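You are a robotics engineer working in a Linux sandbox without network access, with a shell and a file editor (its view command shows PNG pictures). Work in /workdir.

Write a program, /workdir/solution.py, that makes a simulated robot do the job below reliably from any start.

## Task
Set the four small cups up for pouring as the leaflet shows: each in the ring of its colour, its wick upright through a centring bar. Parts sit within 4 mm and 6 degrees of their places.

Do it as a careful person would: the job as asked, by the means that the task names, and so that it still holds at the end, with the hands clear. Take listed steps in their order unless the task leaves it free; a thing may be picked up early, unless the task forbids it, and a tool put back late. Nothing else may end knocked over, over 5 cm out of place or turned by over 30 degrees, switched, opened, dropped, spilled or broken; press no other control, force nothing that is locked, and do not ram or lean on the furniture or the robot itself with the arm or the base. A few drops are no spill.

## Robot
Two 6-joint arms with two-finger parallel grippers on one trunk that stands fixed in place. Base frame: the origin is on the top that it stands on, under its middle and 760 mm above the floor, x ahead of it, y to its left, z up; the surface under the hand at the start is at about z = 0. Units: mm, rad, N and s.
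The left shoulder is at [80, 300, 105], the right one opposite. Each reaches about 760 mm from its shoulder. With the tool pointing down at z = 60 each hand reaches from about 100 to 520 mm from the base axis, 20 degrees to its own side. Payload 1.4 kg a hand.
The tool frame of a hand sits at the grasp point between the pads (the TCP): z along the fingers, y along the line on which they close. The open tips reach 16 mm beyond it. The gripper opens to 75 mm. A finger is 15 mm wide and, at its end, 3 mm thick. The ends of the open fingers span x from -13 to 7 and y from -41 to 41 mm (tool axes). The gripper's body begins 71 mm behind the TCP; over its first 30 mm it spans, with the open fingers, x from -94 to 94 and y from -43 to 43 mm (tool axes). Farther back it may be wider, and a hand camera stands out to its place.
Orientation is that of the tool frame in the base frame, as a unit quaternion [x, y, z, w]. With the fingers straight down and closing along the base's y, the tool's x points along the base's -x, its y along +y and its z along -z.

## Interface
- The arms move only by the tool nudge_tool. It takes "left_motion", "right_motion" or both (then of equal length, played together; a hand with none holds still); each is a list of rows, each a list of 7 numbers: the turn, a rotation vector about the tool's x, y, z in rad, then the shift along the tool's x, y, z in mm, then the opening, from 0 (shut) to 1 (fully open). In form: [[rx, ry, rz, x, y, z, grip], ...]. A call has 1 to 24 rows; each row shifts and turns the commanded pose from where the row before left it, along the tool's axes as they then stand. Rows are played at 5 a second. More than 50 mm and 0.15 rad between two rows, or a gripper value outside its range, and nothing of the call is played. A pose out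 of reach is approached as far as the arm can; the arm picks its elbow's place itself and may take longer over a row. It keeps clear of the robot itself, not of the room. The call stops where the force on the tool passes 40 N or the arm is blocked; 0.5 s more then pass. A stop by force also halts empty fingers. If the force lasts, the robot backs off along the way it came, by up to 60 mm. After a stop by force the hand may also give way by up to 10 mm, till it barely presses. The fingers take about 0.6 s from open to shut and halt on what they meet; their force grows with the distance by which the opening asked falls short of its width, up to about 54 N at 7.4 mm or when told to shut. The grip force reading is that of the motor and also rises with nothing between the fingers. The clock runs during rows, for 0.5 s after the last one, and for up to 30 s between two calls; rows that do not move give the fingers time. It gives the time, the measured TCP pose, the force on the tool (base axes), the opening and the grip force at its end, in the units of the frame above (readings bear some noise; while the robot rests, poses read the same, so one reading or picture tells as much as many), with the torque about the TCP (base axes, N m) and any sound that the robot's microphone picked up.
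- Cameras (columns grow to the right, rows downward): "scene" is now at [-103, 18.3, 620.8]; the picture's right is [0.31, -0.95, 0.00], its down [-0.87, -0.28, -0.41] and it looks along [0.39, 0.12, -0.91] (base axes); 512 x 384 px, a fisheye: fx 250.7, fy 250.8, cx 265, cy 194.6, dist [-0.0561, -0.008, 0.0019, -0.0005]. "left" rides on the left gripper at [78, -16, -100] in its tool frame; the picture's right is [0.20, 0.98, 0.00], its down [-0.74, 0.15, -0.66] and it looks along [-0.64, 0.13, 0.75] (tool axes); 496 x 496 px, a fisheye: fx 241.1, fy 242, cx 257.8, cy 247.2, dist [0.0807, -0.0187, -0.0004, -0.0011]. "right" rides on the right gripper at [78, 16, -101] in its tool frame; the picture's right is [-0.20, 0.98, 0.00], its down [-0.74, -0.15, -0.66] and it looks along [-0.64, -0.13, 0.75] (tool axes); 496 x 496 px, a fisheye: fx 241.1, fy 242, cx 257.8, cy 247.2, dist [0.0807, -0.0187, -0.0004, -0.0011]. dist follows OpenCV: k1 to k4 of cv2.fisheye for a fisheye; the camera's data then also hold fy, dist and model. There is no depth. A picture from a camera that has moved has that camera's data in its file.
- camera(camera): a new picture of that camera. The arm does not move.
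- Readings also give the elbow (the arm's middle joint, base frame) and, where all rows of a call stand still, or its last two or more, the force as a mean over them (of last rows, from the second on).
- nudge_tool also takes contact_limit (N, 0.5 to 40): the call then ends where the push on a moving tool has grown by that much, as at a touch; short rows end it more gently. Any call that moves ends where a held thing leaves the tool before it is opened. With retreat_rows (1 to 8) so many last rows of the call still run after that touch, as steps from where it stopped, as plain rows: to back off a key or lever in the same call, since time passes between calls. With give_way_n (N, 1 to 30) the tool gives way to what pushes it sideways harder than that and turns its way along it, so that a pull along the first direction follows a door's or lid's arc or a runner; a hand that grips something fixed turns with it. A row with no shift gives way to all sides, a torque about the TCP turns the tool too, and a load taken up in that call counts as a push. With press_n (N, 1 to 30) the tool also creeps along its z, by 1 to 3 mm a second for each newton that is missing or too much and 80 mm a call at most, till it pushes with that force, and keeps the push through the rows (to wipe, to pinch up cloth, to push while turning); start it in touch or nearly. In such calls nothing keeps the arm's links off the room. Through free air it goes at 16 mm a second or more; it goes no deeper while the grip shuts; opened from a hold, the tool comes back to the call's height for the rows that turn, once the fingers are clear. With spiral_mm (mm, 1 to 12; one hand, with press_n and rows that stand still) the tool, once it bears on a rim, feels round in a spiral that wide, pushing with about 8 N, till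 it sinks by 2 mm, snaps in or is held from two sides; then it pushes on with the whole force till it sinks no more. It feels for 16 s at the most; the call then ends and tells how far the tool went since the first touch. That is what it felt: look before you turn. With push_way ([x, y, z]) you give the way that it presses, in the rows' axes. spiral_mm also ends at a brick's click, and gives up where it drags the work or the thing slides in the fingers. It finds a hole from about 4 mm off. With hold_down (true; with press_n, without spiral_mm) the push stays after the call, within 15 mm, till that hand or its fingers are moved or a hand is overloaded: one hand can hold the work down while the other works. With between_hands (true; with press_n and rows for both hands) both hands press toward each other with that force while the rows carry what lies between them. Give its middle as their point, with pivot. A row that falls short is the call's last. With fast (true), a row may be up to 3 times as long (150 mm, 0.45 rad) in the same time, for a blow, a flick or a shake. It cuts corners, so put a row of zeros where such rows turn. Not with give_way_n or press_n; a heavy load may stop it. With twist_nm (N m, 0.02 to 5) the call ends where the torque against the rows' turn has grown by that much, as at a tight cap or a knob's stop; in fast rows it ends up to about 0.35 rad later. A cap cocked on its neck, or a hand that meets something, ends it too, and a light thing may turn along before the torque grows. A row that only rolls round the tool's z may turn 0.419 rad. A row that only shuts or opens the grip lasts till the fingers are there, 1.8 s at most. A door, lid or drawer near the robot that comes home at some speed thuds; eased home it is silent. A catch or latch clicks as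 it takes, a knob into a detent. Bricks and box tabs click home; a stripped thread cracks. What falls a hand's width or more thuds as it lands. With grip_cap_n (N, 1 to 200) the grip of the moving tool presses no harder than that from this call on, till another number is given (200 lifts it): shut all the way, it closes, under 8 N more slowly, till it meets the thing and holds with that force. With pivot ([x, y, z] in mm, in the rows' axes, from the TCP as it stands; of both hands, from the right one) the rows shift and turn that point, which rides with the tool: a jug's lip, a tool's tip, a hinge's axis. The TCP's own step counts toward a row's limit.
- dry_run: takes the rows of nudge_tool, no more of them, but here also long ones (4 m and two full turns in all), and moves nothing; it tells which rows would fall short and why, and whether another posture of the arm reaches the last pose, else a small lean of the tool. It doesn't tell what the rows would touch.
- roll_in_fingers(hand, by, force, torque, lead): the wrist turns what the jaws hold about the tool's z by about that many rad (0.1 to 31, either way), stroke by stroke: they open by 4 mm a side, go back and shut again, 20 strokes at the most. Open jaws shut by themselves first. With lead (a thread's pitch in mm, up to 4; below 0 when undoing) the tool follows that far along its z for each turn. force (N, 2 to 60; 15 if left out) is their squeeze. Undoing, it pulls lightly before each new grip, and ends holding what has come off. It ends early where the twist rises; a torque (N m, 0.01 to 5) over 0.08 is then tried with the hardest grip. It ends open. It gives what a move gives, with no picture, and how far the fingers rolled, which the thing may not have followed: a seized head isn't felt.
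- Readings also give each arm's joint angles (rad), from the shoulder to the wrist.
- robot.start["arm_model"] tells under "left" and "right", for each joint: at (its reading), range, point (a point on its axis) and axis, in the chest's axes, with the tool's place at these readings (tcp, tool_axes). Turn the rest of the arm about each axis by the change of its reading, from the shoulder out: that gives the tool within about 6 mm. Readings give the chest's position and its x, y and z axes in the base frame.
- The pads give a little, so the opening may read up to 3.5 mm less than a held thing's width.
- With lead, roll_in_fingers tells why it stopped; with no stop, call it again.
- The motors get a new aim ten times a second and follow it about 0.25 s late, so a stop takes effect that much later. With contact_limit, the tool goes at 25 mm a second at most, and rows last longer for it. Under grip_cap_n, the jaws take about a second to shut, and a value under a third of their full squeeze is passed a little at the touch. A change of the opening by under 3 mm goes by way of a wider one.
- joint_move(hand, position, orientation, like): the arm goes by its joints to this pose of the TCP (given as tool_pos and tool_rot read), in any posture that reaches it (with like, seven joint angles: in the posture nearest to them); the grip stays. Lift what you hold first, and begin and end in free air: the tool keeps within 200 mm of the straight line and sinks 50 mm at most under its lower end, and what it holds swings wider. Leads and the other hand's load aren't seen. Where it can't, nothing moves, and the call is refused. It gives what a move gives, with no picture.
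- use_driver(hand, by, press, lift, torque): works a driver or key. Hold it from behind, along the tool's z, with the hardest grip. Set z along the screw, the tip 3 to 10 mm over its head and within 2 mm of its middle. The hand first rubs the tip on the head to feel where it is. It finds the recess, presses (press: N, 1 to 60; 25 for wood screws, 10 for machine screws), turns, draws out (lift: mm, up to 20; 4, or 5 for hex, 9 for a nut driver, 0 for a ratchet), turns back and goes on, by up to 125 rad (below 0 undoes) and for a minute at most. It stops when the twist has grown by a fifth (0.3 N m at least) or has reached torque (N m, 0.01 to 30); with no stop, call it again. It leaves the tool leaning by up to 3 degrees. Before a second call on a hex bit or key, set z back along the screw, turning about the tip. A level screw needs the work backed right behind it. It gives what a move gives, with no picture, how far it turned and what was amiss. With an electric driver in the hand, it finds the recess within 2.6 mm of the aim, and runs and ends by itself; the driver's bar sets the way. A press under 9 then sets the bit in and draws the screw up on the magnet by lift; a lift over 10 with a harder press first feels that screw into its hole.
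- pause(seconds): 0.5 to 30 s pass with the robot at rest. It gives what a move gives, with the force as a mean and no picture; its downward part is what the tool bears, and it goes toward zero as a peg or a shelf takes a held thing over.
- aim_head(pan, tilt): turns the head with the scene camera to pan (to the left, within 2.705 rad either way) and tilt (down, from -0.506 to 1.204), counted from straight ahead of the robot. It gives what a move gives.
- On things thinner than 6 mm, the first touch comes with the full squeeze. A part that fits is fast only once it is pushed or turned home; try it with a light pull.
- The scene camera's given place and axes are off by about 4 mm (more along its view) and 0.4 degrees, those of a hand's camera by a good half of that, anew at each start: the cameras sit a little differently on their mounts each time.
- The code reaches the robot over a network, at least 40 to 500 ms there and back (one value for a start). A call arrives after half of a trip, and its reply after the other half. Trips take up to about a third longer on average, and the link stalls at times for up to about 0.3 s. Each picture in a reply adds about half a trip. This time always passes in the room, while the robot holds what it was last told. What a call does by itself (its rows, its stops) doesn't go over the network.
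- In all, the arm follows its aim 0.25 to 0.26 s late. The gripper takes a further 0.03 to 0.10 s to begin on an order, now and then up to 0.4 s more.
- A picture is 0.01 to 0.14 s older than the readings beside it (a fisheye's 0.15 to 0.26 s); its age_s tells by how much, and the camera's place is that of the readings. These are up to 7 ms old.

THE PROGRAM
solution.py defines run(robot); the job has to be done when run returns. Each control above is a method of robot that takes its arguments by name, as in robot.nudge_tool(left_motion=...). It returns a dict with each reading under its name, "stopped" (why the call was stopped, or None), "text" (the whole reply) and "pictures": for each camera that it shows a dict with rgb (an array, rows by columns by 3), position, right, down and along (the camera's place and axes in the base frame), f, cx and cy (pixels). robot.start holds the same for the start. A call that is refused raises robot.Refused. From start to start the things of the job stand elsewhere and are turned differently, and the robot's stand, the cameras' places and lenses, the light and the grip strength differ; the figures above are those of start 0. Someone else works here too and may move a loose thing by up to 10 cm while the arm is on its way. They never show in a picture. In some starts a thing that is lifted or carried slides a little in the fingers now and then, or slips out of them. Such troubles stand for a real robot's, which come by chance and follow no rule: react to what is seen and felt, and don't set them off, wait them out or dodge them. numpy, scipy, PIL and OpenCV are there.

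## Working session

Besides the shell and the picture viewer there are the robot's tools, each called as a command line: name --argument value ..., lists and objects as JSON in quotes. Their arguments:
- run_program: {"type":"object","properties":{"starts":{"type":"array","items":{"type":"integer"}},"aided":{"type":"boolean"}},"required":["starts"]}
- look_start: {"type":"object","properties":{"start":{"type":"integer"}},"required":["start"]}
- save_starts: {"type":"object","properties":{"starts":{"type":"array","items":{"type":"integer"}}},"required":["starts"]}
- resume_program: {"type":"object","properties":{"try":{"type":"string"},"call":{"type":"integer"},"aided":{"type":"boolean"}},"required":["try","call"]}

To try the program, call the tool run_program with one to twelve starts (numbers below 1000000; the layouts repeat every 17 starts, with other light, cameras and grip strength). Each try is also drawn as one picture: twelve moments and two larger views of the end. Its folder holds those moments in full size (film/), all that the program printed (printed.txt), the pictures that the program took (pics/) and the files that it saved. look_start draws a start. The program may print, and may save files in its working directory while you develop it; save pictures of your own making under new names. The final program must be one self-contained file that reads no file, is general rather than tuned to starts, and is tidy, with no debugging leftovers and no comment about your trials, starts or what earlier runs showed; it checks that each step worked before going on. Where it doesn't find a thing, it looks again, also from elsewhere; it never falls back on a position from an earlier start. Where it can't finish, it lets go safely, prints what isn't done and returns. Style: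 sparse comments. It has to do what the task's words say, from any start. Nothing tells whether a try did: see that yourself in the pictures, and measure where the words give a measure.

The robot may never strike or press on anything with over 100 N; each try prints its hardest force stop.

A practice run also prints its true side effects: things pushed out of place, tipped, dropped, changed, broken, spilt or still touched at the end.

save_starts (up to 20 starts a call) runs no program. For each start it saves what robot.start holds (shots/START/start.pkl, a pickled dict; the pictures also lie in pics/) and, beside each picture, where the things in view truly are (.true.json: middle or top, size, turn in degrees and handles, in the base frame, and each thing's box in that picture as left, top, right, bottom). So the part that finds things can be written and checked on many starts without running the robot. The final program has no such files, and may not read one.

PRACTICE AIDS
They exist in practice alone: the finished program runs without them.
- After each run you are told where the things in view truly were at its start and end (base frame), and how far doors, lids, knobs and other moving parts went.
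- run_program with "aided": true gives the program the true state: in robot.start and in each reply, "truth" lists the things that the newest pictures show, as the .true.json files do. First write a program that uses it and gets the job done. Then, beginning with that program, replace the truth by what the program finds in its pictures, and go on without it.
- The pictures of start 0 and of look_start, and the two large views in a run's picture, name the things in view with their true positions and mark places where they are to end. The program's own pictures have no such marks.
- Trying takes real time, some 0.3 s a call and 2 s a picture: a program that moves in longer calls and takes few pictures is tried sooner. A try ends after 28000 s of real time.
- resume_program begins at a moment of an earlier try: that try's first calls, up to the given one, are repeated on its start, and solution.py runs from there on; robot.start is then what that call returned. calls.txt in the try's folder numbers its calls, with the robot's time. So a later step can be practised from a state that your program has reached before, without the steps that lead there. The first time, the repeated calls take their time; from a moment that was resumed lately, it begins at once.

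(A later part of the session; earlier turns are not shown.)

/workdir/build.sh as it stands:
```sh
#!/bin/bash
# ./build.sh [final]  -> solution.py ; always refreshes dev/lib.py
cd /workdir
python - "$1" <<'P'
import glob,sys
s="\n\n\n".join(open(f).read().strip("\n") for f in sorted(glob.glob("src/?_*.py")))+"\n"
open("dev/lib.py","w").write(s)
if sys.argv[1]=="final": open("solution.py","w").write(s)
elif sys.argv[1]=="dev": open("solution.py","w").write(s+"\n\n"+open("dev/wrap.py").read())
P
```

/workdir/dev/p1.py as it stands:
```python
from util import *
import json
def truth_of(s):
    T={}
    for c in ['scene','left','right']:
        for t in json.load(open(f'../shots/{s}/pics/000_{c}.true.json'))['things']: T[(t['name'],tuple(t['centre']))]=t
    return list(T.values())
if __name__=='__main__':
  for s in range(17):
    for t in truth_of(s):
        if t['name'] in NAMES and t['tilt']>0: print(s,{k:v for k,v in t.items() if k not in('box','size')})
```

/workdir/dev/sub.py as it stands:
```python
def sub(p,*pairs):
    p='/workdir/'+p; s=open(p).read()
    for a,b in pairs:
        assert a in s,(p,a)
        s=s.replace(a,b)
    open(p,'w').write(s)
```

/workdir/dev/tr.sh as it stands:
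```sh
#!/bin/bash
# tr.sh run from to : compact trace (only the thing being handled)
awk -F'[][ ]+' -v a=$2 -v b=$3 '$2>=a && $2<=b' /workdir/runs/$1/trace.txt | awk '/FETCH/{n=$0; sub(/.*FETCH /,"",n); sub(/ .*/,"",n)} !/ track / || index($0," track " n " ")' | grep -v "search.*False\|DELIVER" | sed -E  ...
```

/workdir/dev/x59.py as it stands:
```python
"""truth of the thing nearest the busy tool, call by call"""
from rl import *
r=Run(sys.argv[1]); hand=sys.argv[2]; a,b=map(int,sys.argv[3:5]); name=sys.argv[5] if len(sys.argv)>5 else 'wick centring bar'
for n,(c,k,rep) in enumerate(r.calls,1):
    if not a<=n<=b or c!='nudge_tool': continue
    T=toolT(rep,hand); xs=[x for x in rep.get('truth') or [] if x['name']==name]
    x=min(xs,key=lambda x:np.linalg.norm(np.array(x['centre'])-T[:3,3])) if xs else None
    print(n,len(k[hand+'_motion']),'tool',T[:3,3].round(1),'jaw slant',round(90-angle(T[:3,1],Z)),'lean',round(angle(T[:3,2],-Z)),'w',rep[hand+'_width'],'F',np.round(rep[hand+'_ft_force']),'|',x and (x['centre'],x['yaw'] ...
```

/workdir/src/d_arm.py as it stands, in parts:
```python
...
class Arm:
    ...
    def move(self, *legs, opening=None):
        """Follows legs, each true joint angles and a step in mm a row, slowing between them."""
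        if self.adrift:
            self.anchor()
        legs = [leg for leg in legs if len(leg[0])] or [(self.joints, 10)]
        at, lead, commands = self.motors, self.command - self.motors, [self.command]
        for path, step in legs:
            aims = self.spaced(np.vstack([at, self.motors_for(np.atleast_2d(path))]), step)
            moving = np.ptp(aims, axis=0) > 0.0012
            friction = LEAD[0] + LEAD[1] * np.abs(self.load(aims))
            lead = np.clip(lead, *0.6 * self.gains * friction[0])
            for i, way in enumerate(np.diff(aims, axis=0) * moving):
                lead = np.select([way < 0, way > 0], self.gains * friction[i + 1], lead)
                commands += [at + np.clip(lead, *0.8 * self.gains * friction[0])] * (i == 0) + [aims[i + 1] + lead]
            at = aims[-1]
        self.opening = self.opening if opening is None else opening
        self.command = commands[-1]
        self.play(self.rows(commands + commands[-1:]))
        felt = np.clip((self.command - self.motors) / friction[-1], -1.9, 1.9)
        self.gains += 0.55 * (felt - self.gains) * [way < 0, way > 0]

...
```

```bash
cd /workdir/dev; python - <<'EOF'
from sub import sub
sub('src/d_arm.py',('self.gains += 0.55 *','self.gains += 0.4 *'))
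EOF
./tr.sh 023_start186 384 430 210 | grep -v "level\|jig True"; timeout 100 python x59.py 023_start186 left 372 398
```

```text
[384 970] feel sup 0.65 0.15 0.61 0.64 0.62 0.65 0.57 w 15.8 seat [1.3 -0.1 20.5] z [-72.9 1.2 -68.5] at [172.8 24.5 112.6] tilt 1 yaw -78 | err [-1.2 10.5 -2.4] tt 6
[384 970] approached left c1.6 [167.8 35.7 83.7] lean 47 j6 80 j7 -11 m0.34 final=True
[387 975] aimed [-0.1 0. -1.3]
[388 978] PRINT the bar has met something on its way down
[388 978] RECOVER <run_path>.Setback: the bar has met something on its way down
[389 978] feel sup 0.63 0.18 0.61 0.62 0.64 0.62 0.60 w 15.5 seat [-0.7 -0. 23.6] z [-72.4 1. -69. ] at [182. 2.3 103.6] tilt 6 yaw -79 | err [-0. 6.3 -2.4] tt 11
[391 988] feel sup 0.61 0.24 0.63 0.57 0.57 0.53 0.29 w 15.5 seat [-2.7 -0.1 23.7] z [-70.3 0.3 -71.1] at [286.5 166.4 83.3] tilt 2 yaw -30 | err [-3.5 5.4 -1.7] tt 1
[393 991] feel sup 0.65 0.54 0.63 0.56 0.62 0.55 0.56 w 15.5 seat [-2.8 -0.4 24.1] z [-70.4 0.5 -71. ] at [293.1 164.2 35.3] tilt 1 yaw -30 | err [-2.9 5.2 -1.7] tt 1
[393 991] approached left c4.3 [280.9 172. 21.5] lean 45 j6 92 j7 1 m0.17
[398 998] aimed [0.7 0.4 -0.1]
[402 1005] aimed [0.4 -0. 2.4]
[403 1008] grip 19 w 24.4 f 0.1
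[405 1012] grip 75 w 75.0 f 0.1
[406 1012] => ring None in jig [-158.3 109.5 -23. ]
[408 1017] judge wick1 False green 1 in jig [-1.4 2.3 -0.1] sup 0.56 seen 0.53
[408 1017] judge green cup True green 1 in jig [-1.8 -0.4 0.9] sup 0.57 seen 1.00
[410 1021] judge wick1 False None 2 in jig [-7.5 1.7 1. ] sup 0.56 seen 0.85
[412 1028] judge wick1 False None 3 in jig [-7.6 1.8 0.8] sup 0.53 seen 0.85
[414 1033] judge wick1 False None 4 in jig [-8. 2.2 1. ] sup 0.43 seen 0.86
[416 1039] judge wick1 False None 4 in jig [-6.9 0.8 0.9] sup 0.51 seen 0.83
[418 1044] judge wick1 False None 4 in jig [-7.1 0.9 1. ] sup 0.43 seen 0.86
[420 1047] judge wick1 False None 1 in jig [-7.1 0.9 1. ] sup 0.60 seen 0.53
[422 1052] judge wick1 False None 2 in jig [-8.2 2. 1. ] sup 0.53 seen 0.83
[425 1060] judge wick1 False None 3 in jig [-8.3 1.8 1.1] sup 0.49 seen 0.84
[427 1065] judge wick1 False None 4 in jig [-8.3 1.7 1.1] sup 0.48 seen 0.88
[427 1065] FETCH wick1 -> green right c0.6 [172. 29.4 97.7] lean 11 j6 90 j7 2 m0.42 at [171.8 29.5 59.2] tilt 1 yaw -81 | err [0.8 2.5 2.2] tt 0
372 7 tool [ 169.4 -229.5   66.2] jaw slant 5 lean 32 w 75.0 F [-2.  8. -2.] | ([170.0, -249.0, 11.0], -114.0, 20)
374 7 tool [ 163.5 -232.3   63.4] jaw slant 7 lean 34 w 42.1 F [ 3. -6. -1.] | ([170.0, -249.0, 11.0], -114.0, 20)
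375 3 tool [ 164.9 -227.3   62.7] jaw slant 6 lean 33 w 32.1 F [ 2. -6.  0.] | ([170.0, -249.0, 11.0], -114.0, 20)
376 3 tool [ 166.2 -231.7   64.3] jaw slant 7 lean 34 w 32.1 F [ 2. -5.  1.] | ([170.0, -249.0, 11.0], -114.0, 20)
377 7 tool [ 170.1 -233.6   35.2] jaw slant 6 lean 32 w 32.1 F [-1.  0.  2.] | ([170.0, -249.0, 11.0], -114.0, 20)
378 7 tool [ 170.5 -234.9   34. ] jaw slant 6 lean 33 w 15.9 F [-1.  4.  4.] | ([169.0, -251.0, 12.0], -120.0, 12)
379 6 tool [ 164.5 -231.4   61.1] jaw slant 7 lean 34 w 15.9 F [ 2. -6.  1.] | ([165.0, -247.0, 37.0], -120.0, 12)
381 19 tool [166.4  33.8 182. ] jaw slant -3 lean 48 w 15.8 F [ 2. -2.  2.] | ([172.0, 13.0, 169.0], -79.0, 6)
383 7 tool [165.3  32.9 126.7] jaw slant -2 lean 48 w 15.8 F [2. 0. 3.] | ([174.0, 14.0, 114.0], -76.0, 6)
385 4 tool [164.8  32.2 130.2] jaw slant -3 lean 48 w 15.5 F [-2.  1. -3.] | ([171.0, 13.0, 118.0], -78.0, 6)
386 3 tool [163.7  33.1 127.3] jaw slant -3 lean 48 w 15.5 F [-2. -0.  2.] | ([171.0, 13.0, 115.0], -78.0, 6)
387 3 tool [166.1  33.9 126.7] jaw slant -3 lean 48 w 15.5 F [-1. -0.  1.] | ([173.0, 14.0, 114.0], -78.0, 5)
388 9 tool [172.7  16.2 115.9] jaw slant -2 lean 53 w 15.5 F [1. 0. 6.] | ([182.0, -4.0, 106.0], -78.0, 11)
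390 18 tool [271.8 169.7  97.5] jaw slant -3 lean 45 w 15.5 F [0. 1. 2.] | ([290.0, 161.0, 85.0], -29.0, 1)
392 7 tool [277.8 167.3  49.2] jaw slant -3 lean 45 w 15.5 F [-1. -1.  2.] | ([296.0, 159.0, 37.0], -29.0, 1)
394 3 tool [281.9 166.7  57.1] jaw slant -4 lean 47 w 15.5 F [ 1.  0. -2.] | ([300.0, 158.0, 44.0], -29.0, 2)
395 3 tool [283.1 165.4  55.6] jaw slant -3 lean 46 w 15.5 F [-2.  2. -2.] | ([302.0, 158.0, 43.0], -29.0, 1)
396 3 tool [279.  164.7  52.7] jaw slant -4 lean 46 w 15.5 F [ 3. -2.  1.] | ([298.0, 158.0, 40.0], -29.0, 1)
397 3 tool [283.5 163.2  56.9] jaw slant -4 lean 47 w 15.5 F [-3.  2. -1.] | ([302.0, 155.0, 45.0], -29.0, 2)
398 3 tool [282.7 164.9  55.1] jaw slant -3 lean 46 w 15.5 F [ 2. -1.  0.] | ([302.0, 157.0, 43.0], -29.0, 1)
```

```bash
cd /workdir/dev; ./tr.sh 023_start193 321 398 210 | grep -v "level\|jig True"; timeout 100 python x59.py 023_start193 right 328 362 2>&1 | head -30
```

```text
[321 787] judge bar0 True green 1 in jig [0.6 -0.5 2. ] sup 0.86 seen 1.00
[321 787] => ring green in jig [-46.3 -47.4 42.9]
[321 787] FETCH bar1 -> pink right c0.5 [410.5 -432.5 28.5] lean 10 j6 99 j7 58 m0.52 at [409. -422. 15.5] tilt 0 yaw -81 | err [4. -7. 0.5] tt 0
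[324 798] track bar1 True sup 0.73 seen 1.00 at [409.4 -424.2 12.7] tilt 0 yaw -83 | err [4.4 -9.2 -2.3] tt 0
[326 802] track bar1 True sup 0.66 seen 1.00 at [409.3 -424.2 11.9] tilt 0 yaw -83 | err [4.3 -9.2 -3.1] tt 0
[326 802] approached right c0.6 [410.7 -434.7 24.9] lean 10 j6 99 j7 60 m0.52
[327 805] aimed [-0.9 0.5 1. ]
[330 811] aimed [1.3 -0.4 1.2]
[331 814] grip 0 w 15.5 f 15.5
[333 817] feel sup 0.51 0.50 0.51 0.51 0.51 0.70 0.69 w 15.5 seat [17.3 -0.1 14.8] z [-16.4 -0.2 -98.7] at [409.5 -419.4 41.7] tilt 1 yaw -83 | err [5.5 -5.4 0.7] tt 0
[336 827] feel sup 0.57 0.47 0.46 0.46 0.47 0.57 0.57 w 15.5 seat [17.4 -0.2 14.8] z [-16.2 0.4 -98.7] at [183.5 -217.9 162.6] tilt 11 yaw 95 | err [8.5 -1.9 0.6] tt 11
[338 830] feel sup 0.64 0.43 0.44 0.49 0.44 0.64 0.63 w 15.5 seat [17.6 0. 14.4] z [-16.8 -0.8 -98.6] at [183.2 -217.9 113.5] tilt 0 yaw 95 | err [7.2 -1.9 0.5] tt 0
[338 830] approached right c0.3 [179.5 -203.6 86.1] lean 10 j6 83 j7 -51 m0.21 final=True
[339 832] aimed [1. 0.2 0.4]
[341 836] feel sup 0.60 0.51 0.48 0.48 0.48 0.60 0.60 w 15.5 seat [16.7 -0.3 16.3] z [-14.1 0.6 -99. ] at [182.2 -216.1 82.3] tilt 2 yaw 96 | err [7.2 -0.1 -0.7] tt 1
[342 838] aimed [-0.5 0.1 -0.2]
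[344 842] grip 19 w 25.3 f 0.2
[346 847] grip 75 w 74.9 f 0.0
[347 847] track bar1 True sup 0.67 seen 1.00 at [182.3 -220.1 76.8] tilt 7 yaw -83 | err [7.3 -3.1 0.8] tt 11
[347 847] judge bar1 False None 1 in jig [1. 0.2 1.5] sup 0.67 seen 1.00
[353 868] track bar1 True sup 0.64 seen 1.00 at [179.4 -218.4 76.4] tilt 9 yaw -83 | err [4.4 -1.4 0.4] tt 11
[353 868] judge bar1 False None 2 in jig [0.9 0.3 1.3] sup 0.64 seen 1.00
[356 878] track bar1 True sup 0.67 seen 1.00 at [180.5 -220.1 76.5] tilt 9 yaw -83 | err [5.5 -3.1 0.5] tt 11
[356 878] judge bar1 False None 3 in jig [0.4 -0.1 1.7] sup 0.67 seen 1.00
[356 878] => ring None in jig [47.5 -47.9 42.7]
[359 887] track bar1 True sup 0.68 seen 1.00 at [181.6 -219.3 75.6] tilt 8 yaw -84 | err [6.6 -2.3 -0.4] tt 11
[359 887] judge bar1 False None 1 in jig [1. 0.7 0.9] sup 0.68 seen 1.00
[362 895] track bar1 True sup 0.64 seen 1.00 at [181.3 -219.4 76.9] tilt 8 yaw -83 | err [6.3 -2.4 0.9] tt 11
[362 895] judge bar1 False None 2 in jig [0.3 -0. 1.9] sup 0.64 seen 1.00
[365 906] track bar1 True sup 0.62 seen 1.00 at [180.5 -217.9 77. ] tilt 8 yaw -83 | err [5.5 -0.9 1. ] tt 11
[365 906] judge bar1 False None 3 in jig [0.5 -0.2 1.7] sup 0.62 seen 1.00
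[365 906] FETCH bar1 -> None right c7.4 [179.3 -189.9 90.2] lean 31 j6 59 j7 -69 m0.25 at [180.5 -217.9 77. ] tilt 8 yaw -83 | err [5.5 -0.9 1. ] tt 11
[371 936] track bar1 True sup 0.66 seen 0.90 at [182.1 -220. 78.1] tilt 8 yaw -83 | err [7.1 -3. 2.1] tt 11
[373 940] track bar1 True sup 0.64 seen 1.00 at [181.3 -218.9 77.3] tilt 9 yaw -83 | err [6.3 -1.9 1.3] tt 11
[373 940] approached right c7.4 [179.8 -190.3 90.4] lean 26 j6 64 j7 -66 m0.23
[374 943] aimed [0.3 -0.3 -0.3]
[375 946] aimed [-0.2 -0.4 -0.4]
[376 949] grip 0 w 15.5 f 15.0
[378 952] feel sup 0.61 0.31 0.61 0.60 0.61 0.60 0.50 w 15.5 seat [34.5 0.1 5.8] z [-41.9 -0.3 -90.8] at [185.3 -217.8 106.2] tilt 9 yaw 97 | err [6.3 -1.8 0.2] tt 8
[380 958] feel sup 0.72 0.50 0.72 0.72 0.72 0.72 0.72 w 15.5 seat [34.5 0. 6. ] z [-41.8 1.1 -90.9] at [251.9 10.3 92.7] tilt 1 yaw 60 | err [7.9 -0.7 2.7] tt 1
[382 962] feel sup 0.72 0.31 0.71 0.71 0.71 0.71 0.72 w 15.5 seat [34.4 -0. 6.1] z [-41.7 1.5 -90.9] at [251.8 10.7 44.4] tilt 0 yaw 60 | err [7.8 -0.3 2.4] tt 1
[382 962] approached right c3.3 [266.6 35.5 31. ] lean 25 j6 88 j7 -2 m0.93
[382 962] aimed [-0.6 0.3 -0.7]
[383 965] aimed [0.2 0.8 0.3]
[384 968] grip 19 w 25.1 f 0.0
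[386 972] grip 75 w 74.8 f 0.0
[387 972] track bar1 True sup 0.74 seen 1.00 at [253.4 11.5 17.4] tilt 1 yaw 60 | err [9.4 0.5 2.4] tt 0
[387 972] => ring None in jig [-174.3 46.3 -16.8]
[393 993] judge wick2 False pink 1 in jig [-0.2 0.8 -0.4] sup 0.68 seen 0.61
[393 993] judge pink cup True pink 1 in jig [-0.6 -0.9 0.4] sup 0.67 seen 0.93
[395 998] judge wick2 True pink 2 in jig [-1.3 -0.2 0.5] sup 0.57 seen 0.84
[395 998] FETCH bar1 -> pink right c0.4 [258.6 20.7 30.4] lean 10 j6 90 j7 -2 m0.60 at [253.4 11.5 17.4] tilt 1 yaw 60 | err [9.4 0.5 2.4] tt 0
328 7 tool [ 403.7 -428.9   25.1] jaw slant -1 lean 8 w 32.7 F [-0.  1.  4.] | ([405.0, -415.0, 15.0], -82.0, 0)
329 3 tool [ 408.4 -426.6   25.2] jaw slant -1 lean 8 w 32.7 F [-4.  1.  0.] | ([405.0, -415.0, 15.0], -82.0, 0)
330 3 tool [ 407.8 -426.5   25.3] jaw slant -1 lean 8 w 32.7 F [-4.  1. -0.] | ([405.0, -415.0, 15.0], -82.0, 0)
331 7 tool [ 407.4 -426.1   25.2] jaw slant -1 lean 8 w 15.5 F [-5.  1.  0.] | ([405.0, -415.0, 15.0], -82.0, 0)
332 6 tool [ 407.2 -425.5   52.4] jaw slant -1 lean 8 w 15.5 F [ 0.  1. -2.] | ([404.0, -414.0, 41.0], -82.0, 0)
334 24 tool [ 253.2 -223.4  163. ] jaw slant 0 lean 12 w 15.5 F [4. 1. 2.] | ([242.0, -231.0, 152.0], 37.0, 4)
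335 12 tool [ 173.  -204.9  173.4] jaw slant -7 lean 17 w 15.5 F [2. 1. 3.] | ([175.0, -216.0, 162.0], 96.0, 11)
337 5 tool [ 175.3 -203.8  123.9] jaw slant 2 lean 10 w 15.5 F [-1.  2.  2.] | ([176.0, -216.0, 113.0], 96.0, 0)
339 3 tool [ 174.6 -203.   125.2] jaw slant 1 lean 10 w 15.5 F [3. 1. 3.] | ([176.0, -215.0, 114.0], 96.0, 1)
340 9 tool [ 173.  -203.1   94.2] jaw slant 1 lean 10 w 15.5 F [ 2. -0.  2.] | ([175.0, -216.0, 83.0], 96.0, 1)
342 3 tool [ 172.2 -204.7   94. ] jaw slant 2 lean 9 w 15.5 F [-1. -3. -3.] | ([174.0, -217.0, 83.0], 96.0, 1)
343 4 tool [ 172.  -207.4   85. ] jaw slant 2 lean 8 w 15.5 F [-1.  2.  3.] | ([173.0, -220.0, 75.0], 95.0, 3)
344 6 tool [ 174.1 -206.5   84.4] jaw slant 2 lean 8 w 25.3 F [-1.  1.  1.] | ([173.0, -217.0, 77.0], 97.0, 5)
345 9 tool [ 175.3 -206.4  143.7] jaw slant 2 lean 9 w 25.3 F [-2. -1. -3.] | ([175.0, -217.0, 76.0], 98.0, 11)
346 1 tool [ 175.  -206.6  143. ] jaw slant 2 lean 8 w 74.9 F [-1. -1. -3.] | ([175.0, -217.0, 76.0], 98.0, 11)
348 24 tool [ 181.  -486.3  198.6] jaw slant -1 lean 16 w 74.9 F [-1.  3. -4.] | ([27.0, -463.0, 6.0], 101.0, 0)
349 8 tool [  82.2 -545.5  212.8] jaw slant 1 lean 19 w 74.9 F [ 1.  3. -2.] | ([27.0, -463.0, 6.0], 101.0, 0)
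Traceback (most recent call last):
  File "/workdir/dev/x59.py", line 8, in <module>
    print(n,len(k[hand+'_motion']),'tool',T[:3,3].round(1),'jaw slant',round(90-angle(T[:3,1],Z)),'lean',round(angle(T[:3,2],-Z)),'w',rep[hand+'_width'],'F',np.round(rep[hand+'_ft_force']),'|',x and (x['centre'],x['yaw'],x['tilt']))
                ~^^^^^^^^^^^^^^^^
KeyError: 'right_motion'
```

```bash
cd /workdir; ./build.sh dev; cp solution.py dev/sol025.py; cd dev; timeout 500 python mock.py 5 2>&1 | tail -5
```

```text
 bar   ->or tilt  0 c 0.7 r [441. -72.  29.] r444 lean25 j6 95 j7 12 m0.89 => FINAL c0.5 r [273. 162.  88.] r509 lean25 j6 78 j7 -26 m0.43
 bar   ->pi tilt  0 c 0.2 r [ 304. -168.   28.] r278 lean10 j6 93 j7 16 m0.72 => FINAL c0.1 r [182.  67.  88.] r387 lean10 j6 87 j7 -19 m0.37
 bar   ->bl tilt  0 c 0.6 r [ 478. -228.   20.] r424 lean15 j6 75 j7 -77 m0.44 => FINAL c0.2 r [276.  69.  88.] r428 lean15 j6 82 j7 -32 m0.38
all cups, wicks and bars are in place
sim 487s calls 187 pics 81 cpu 19
```

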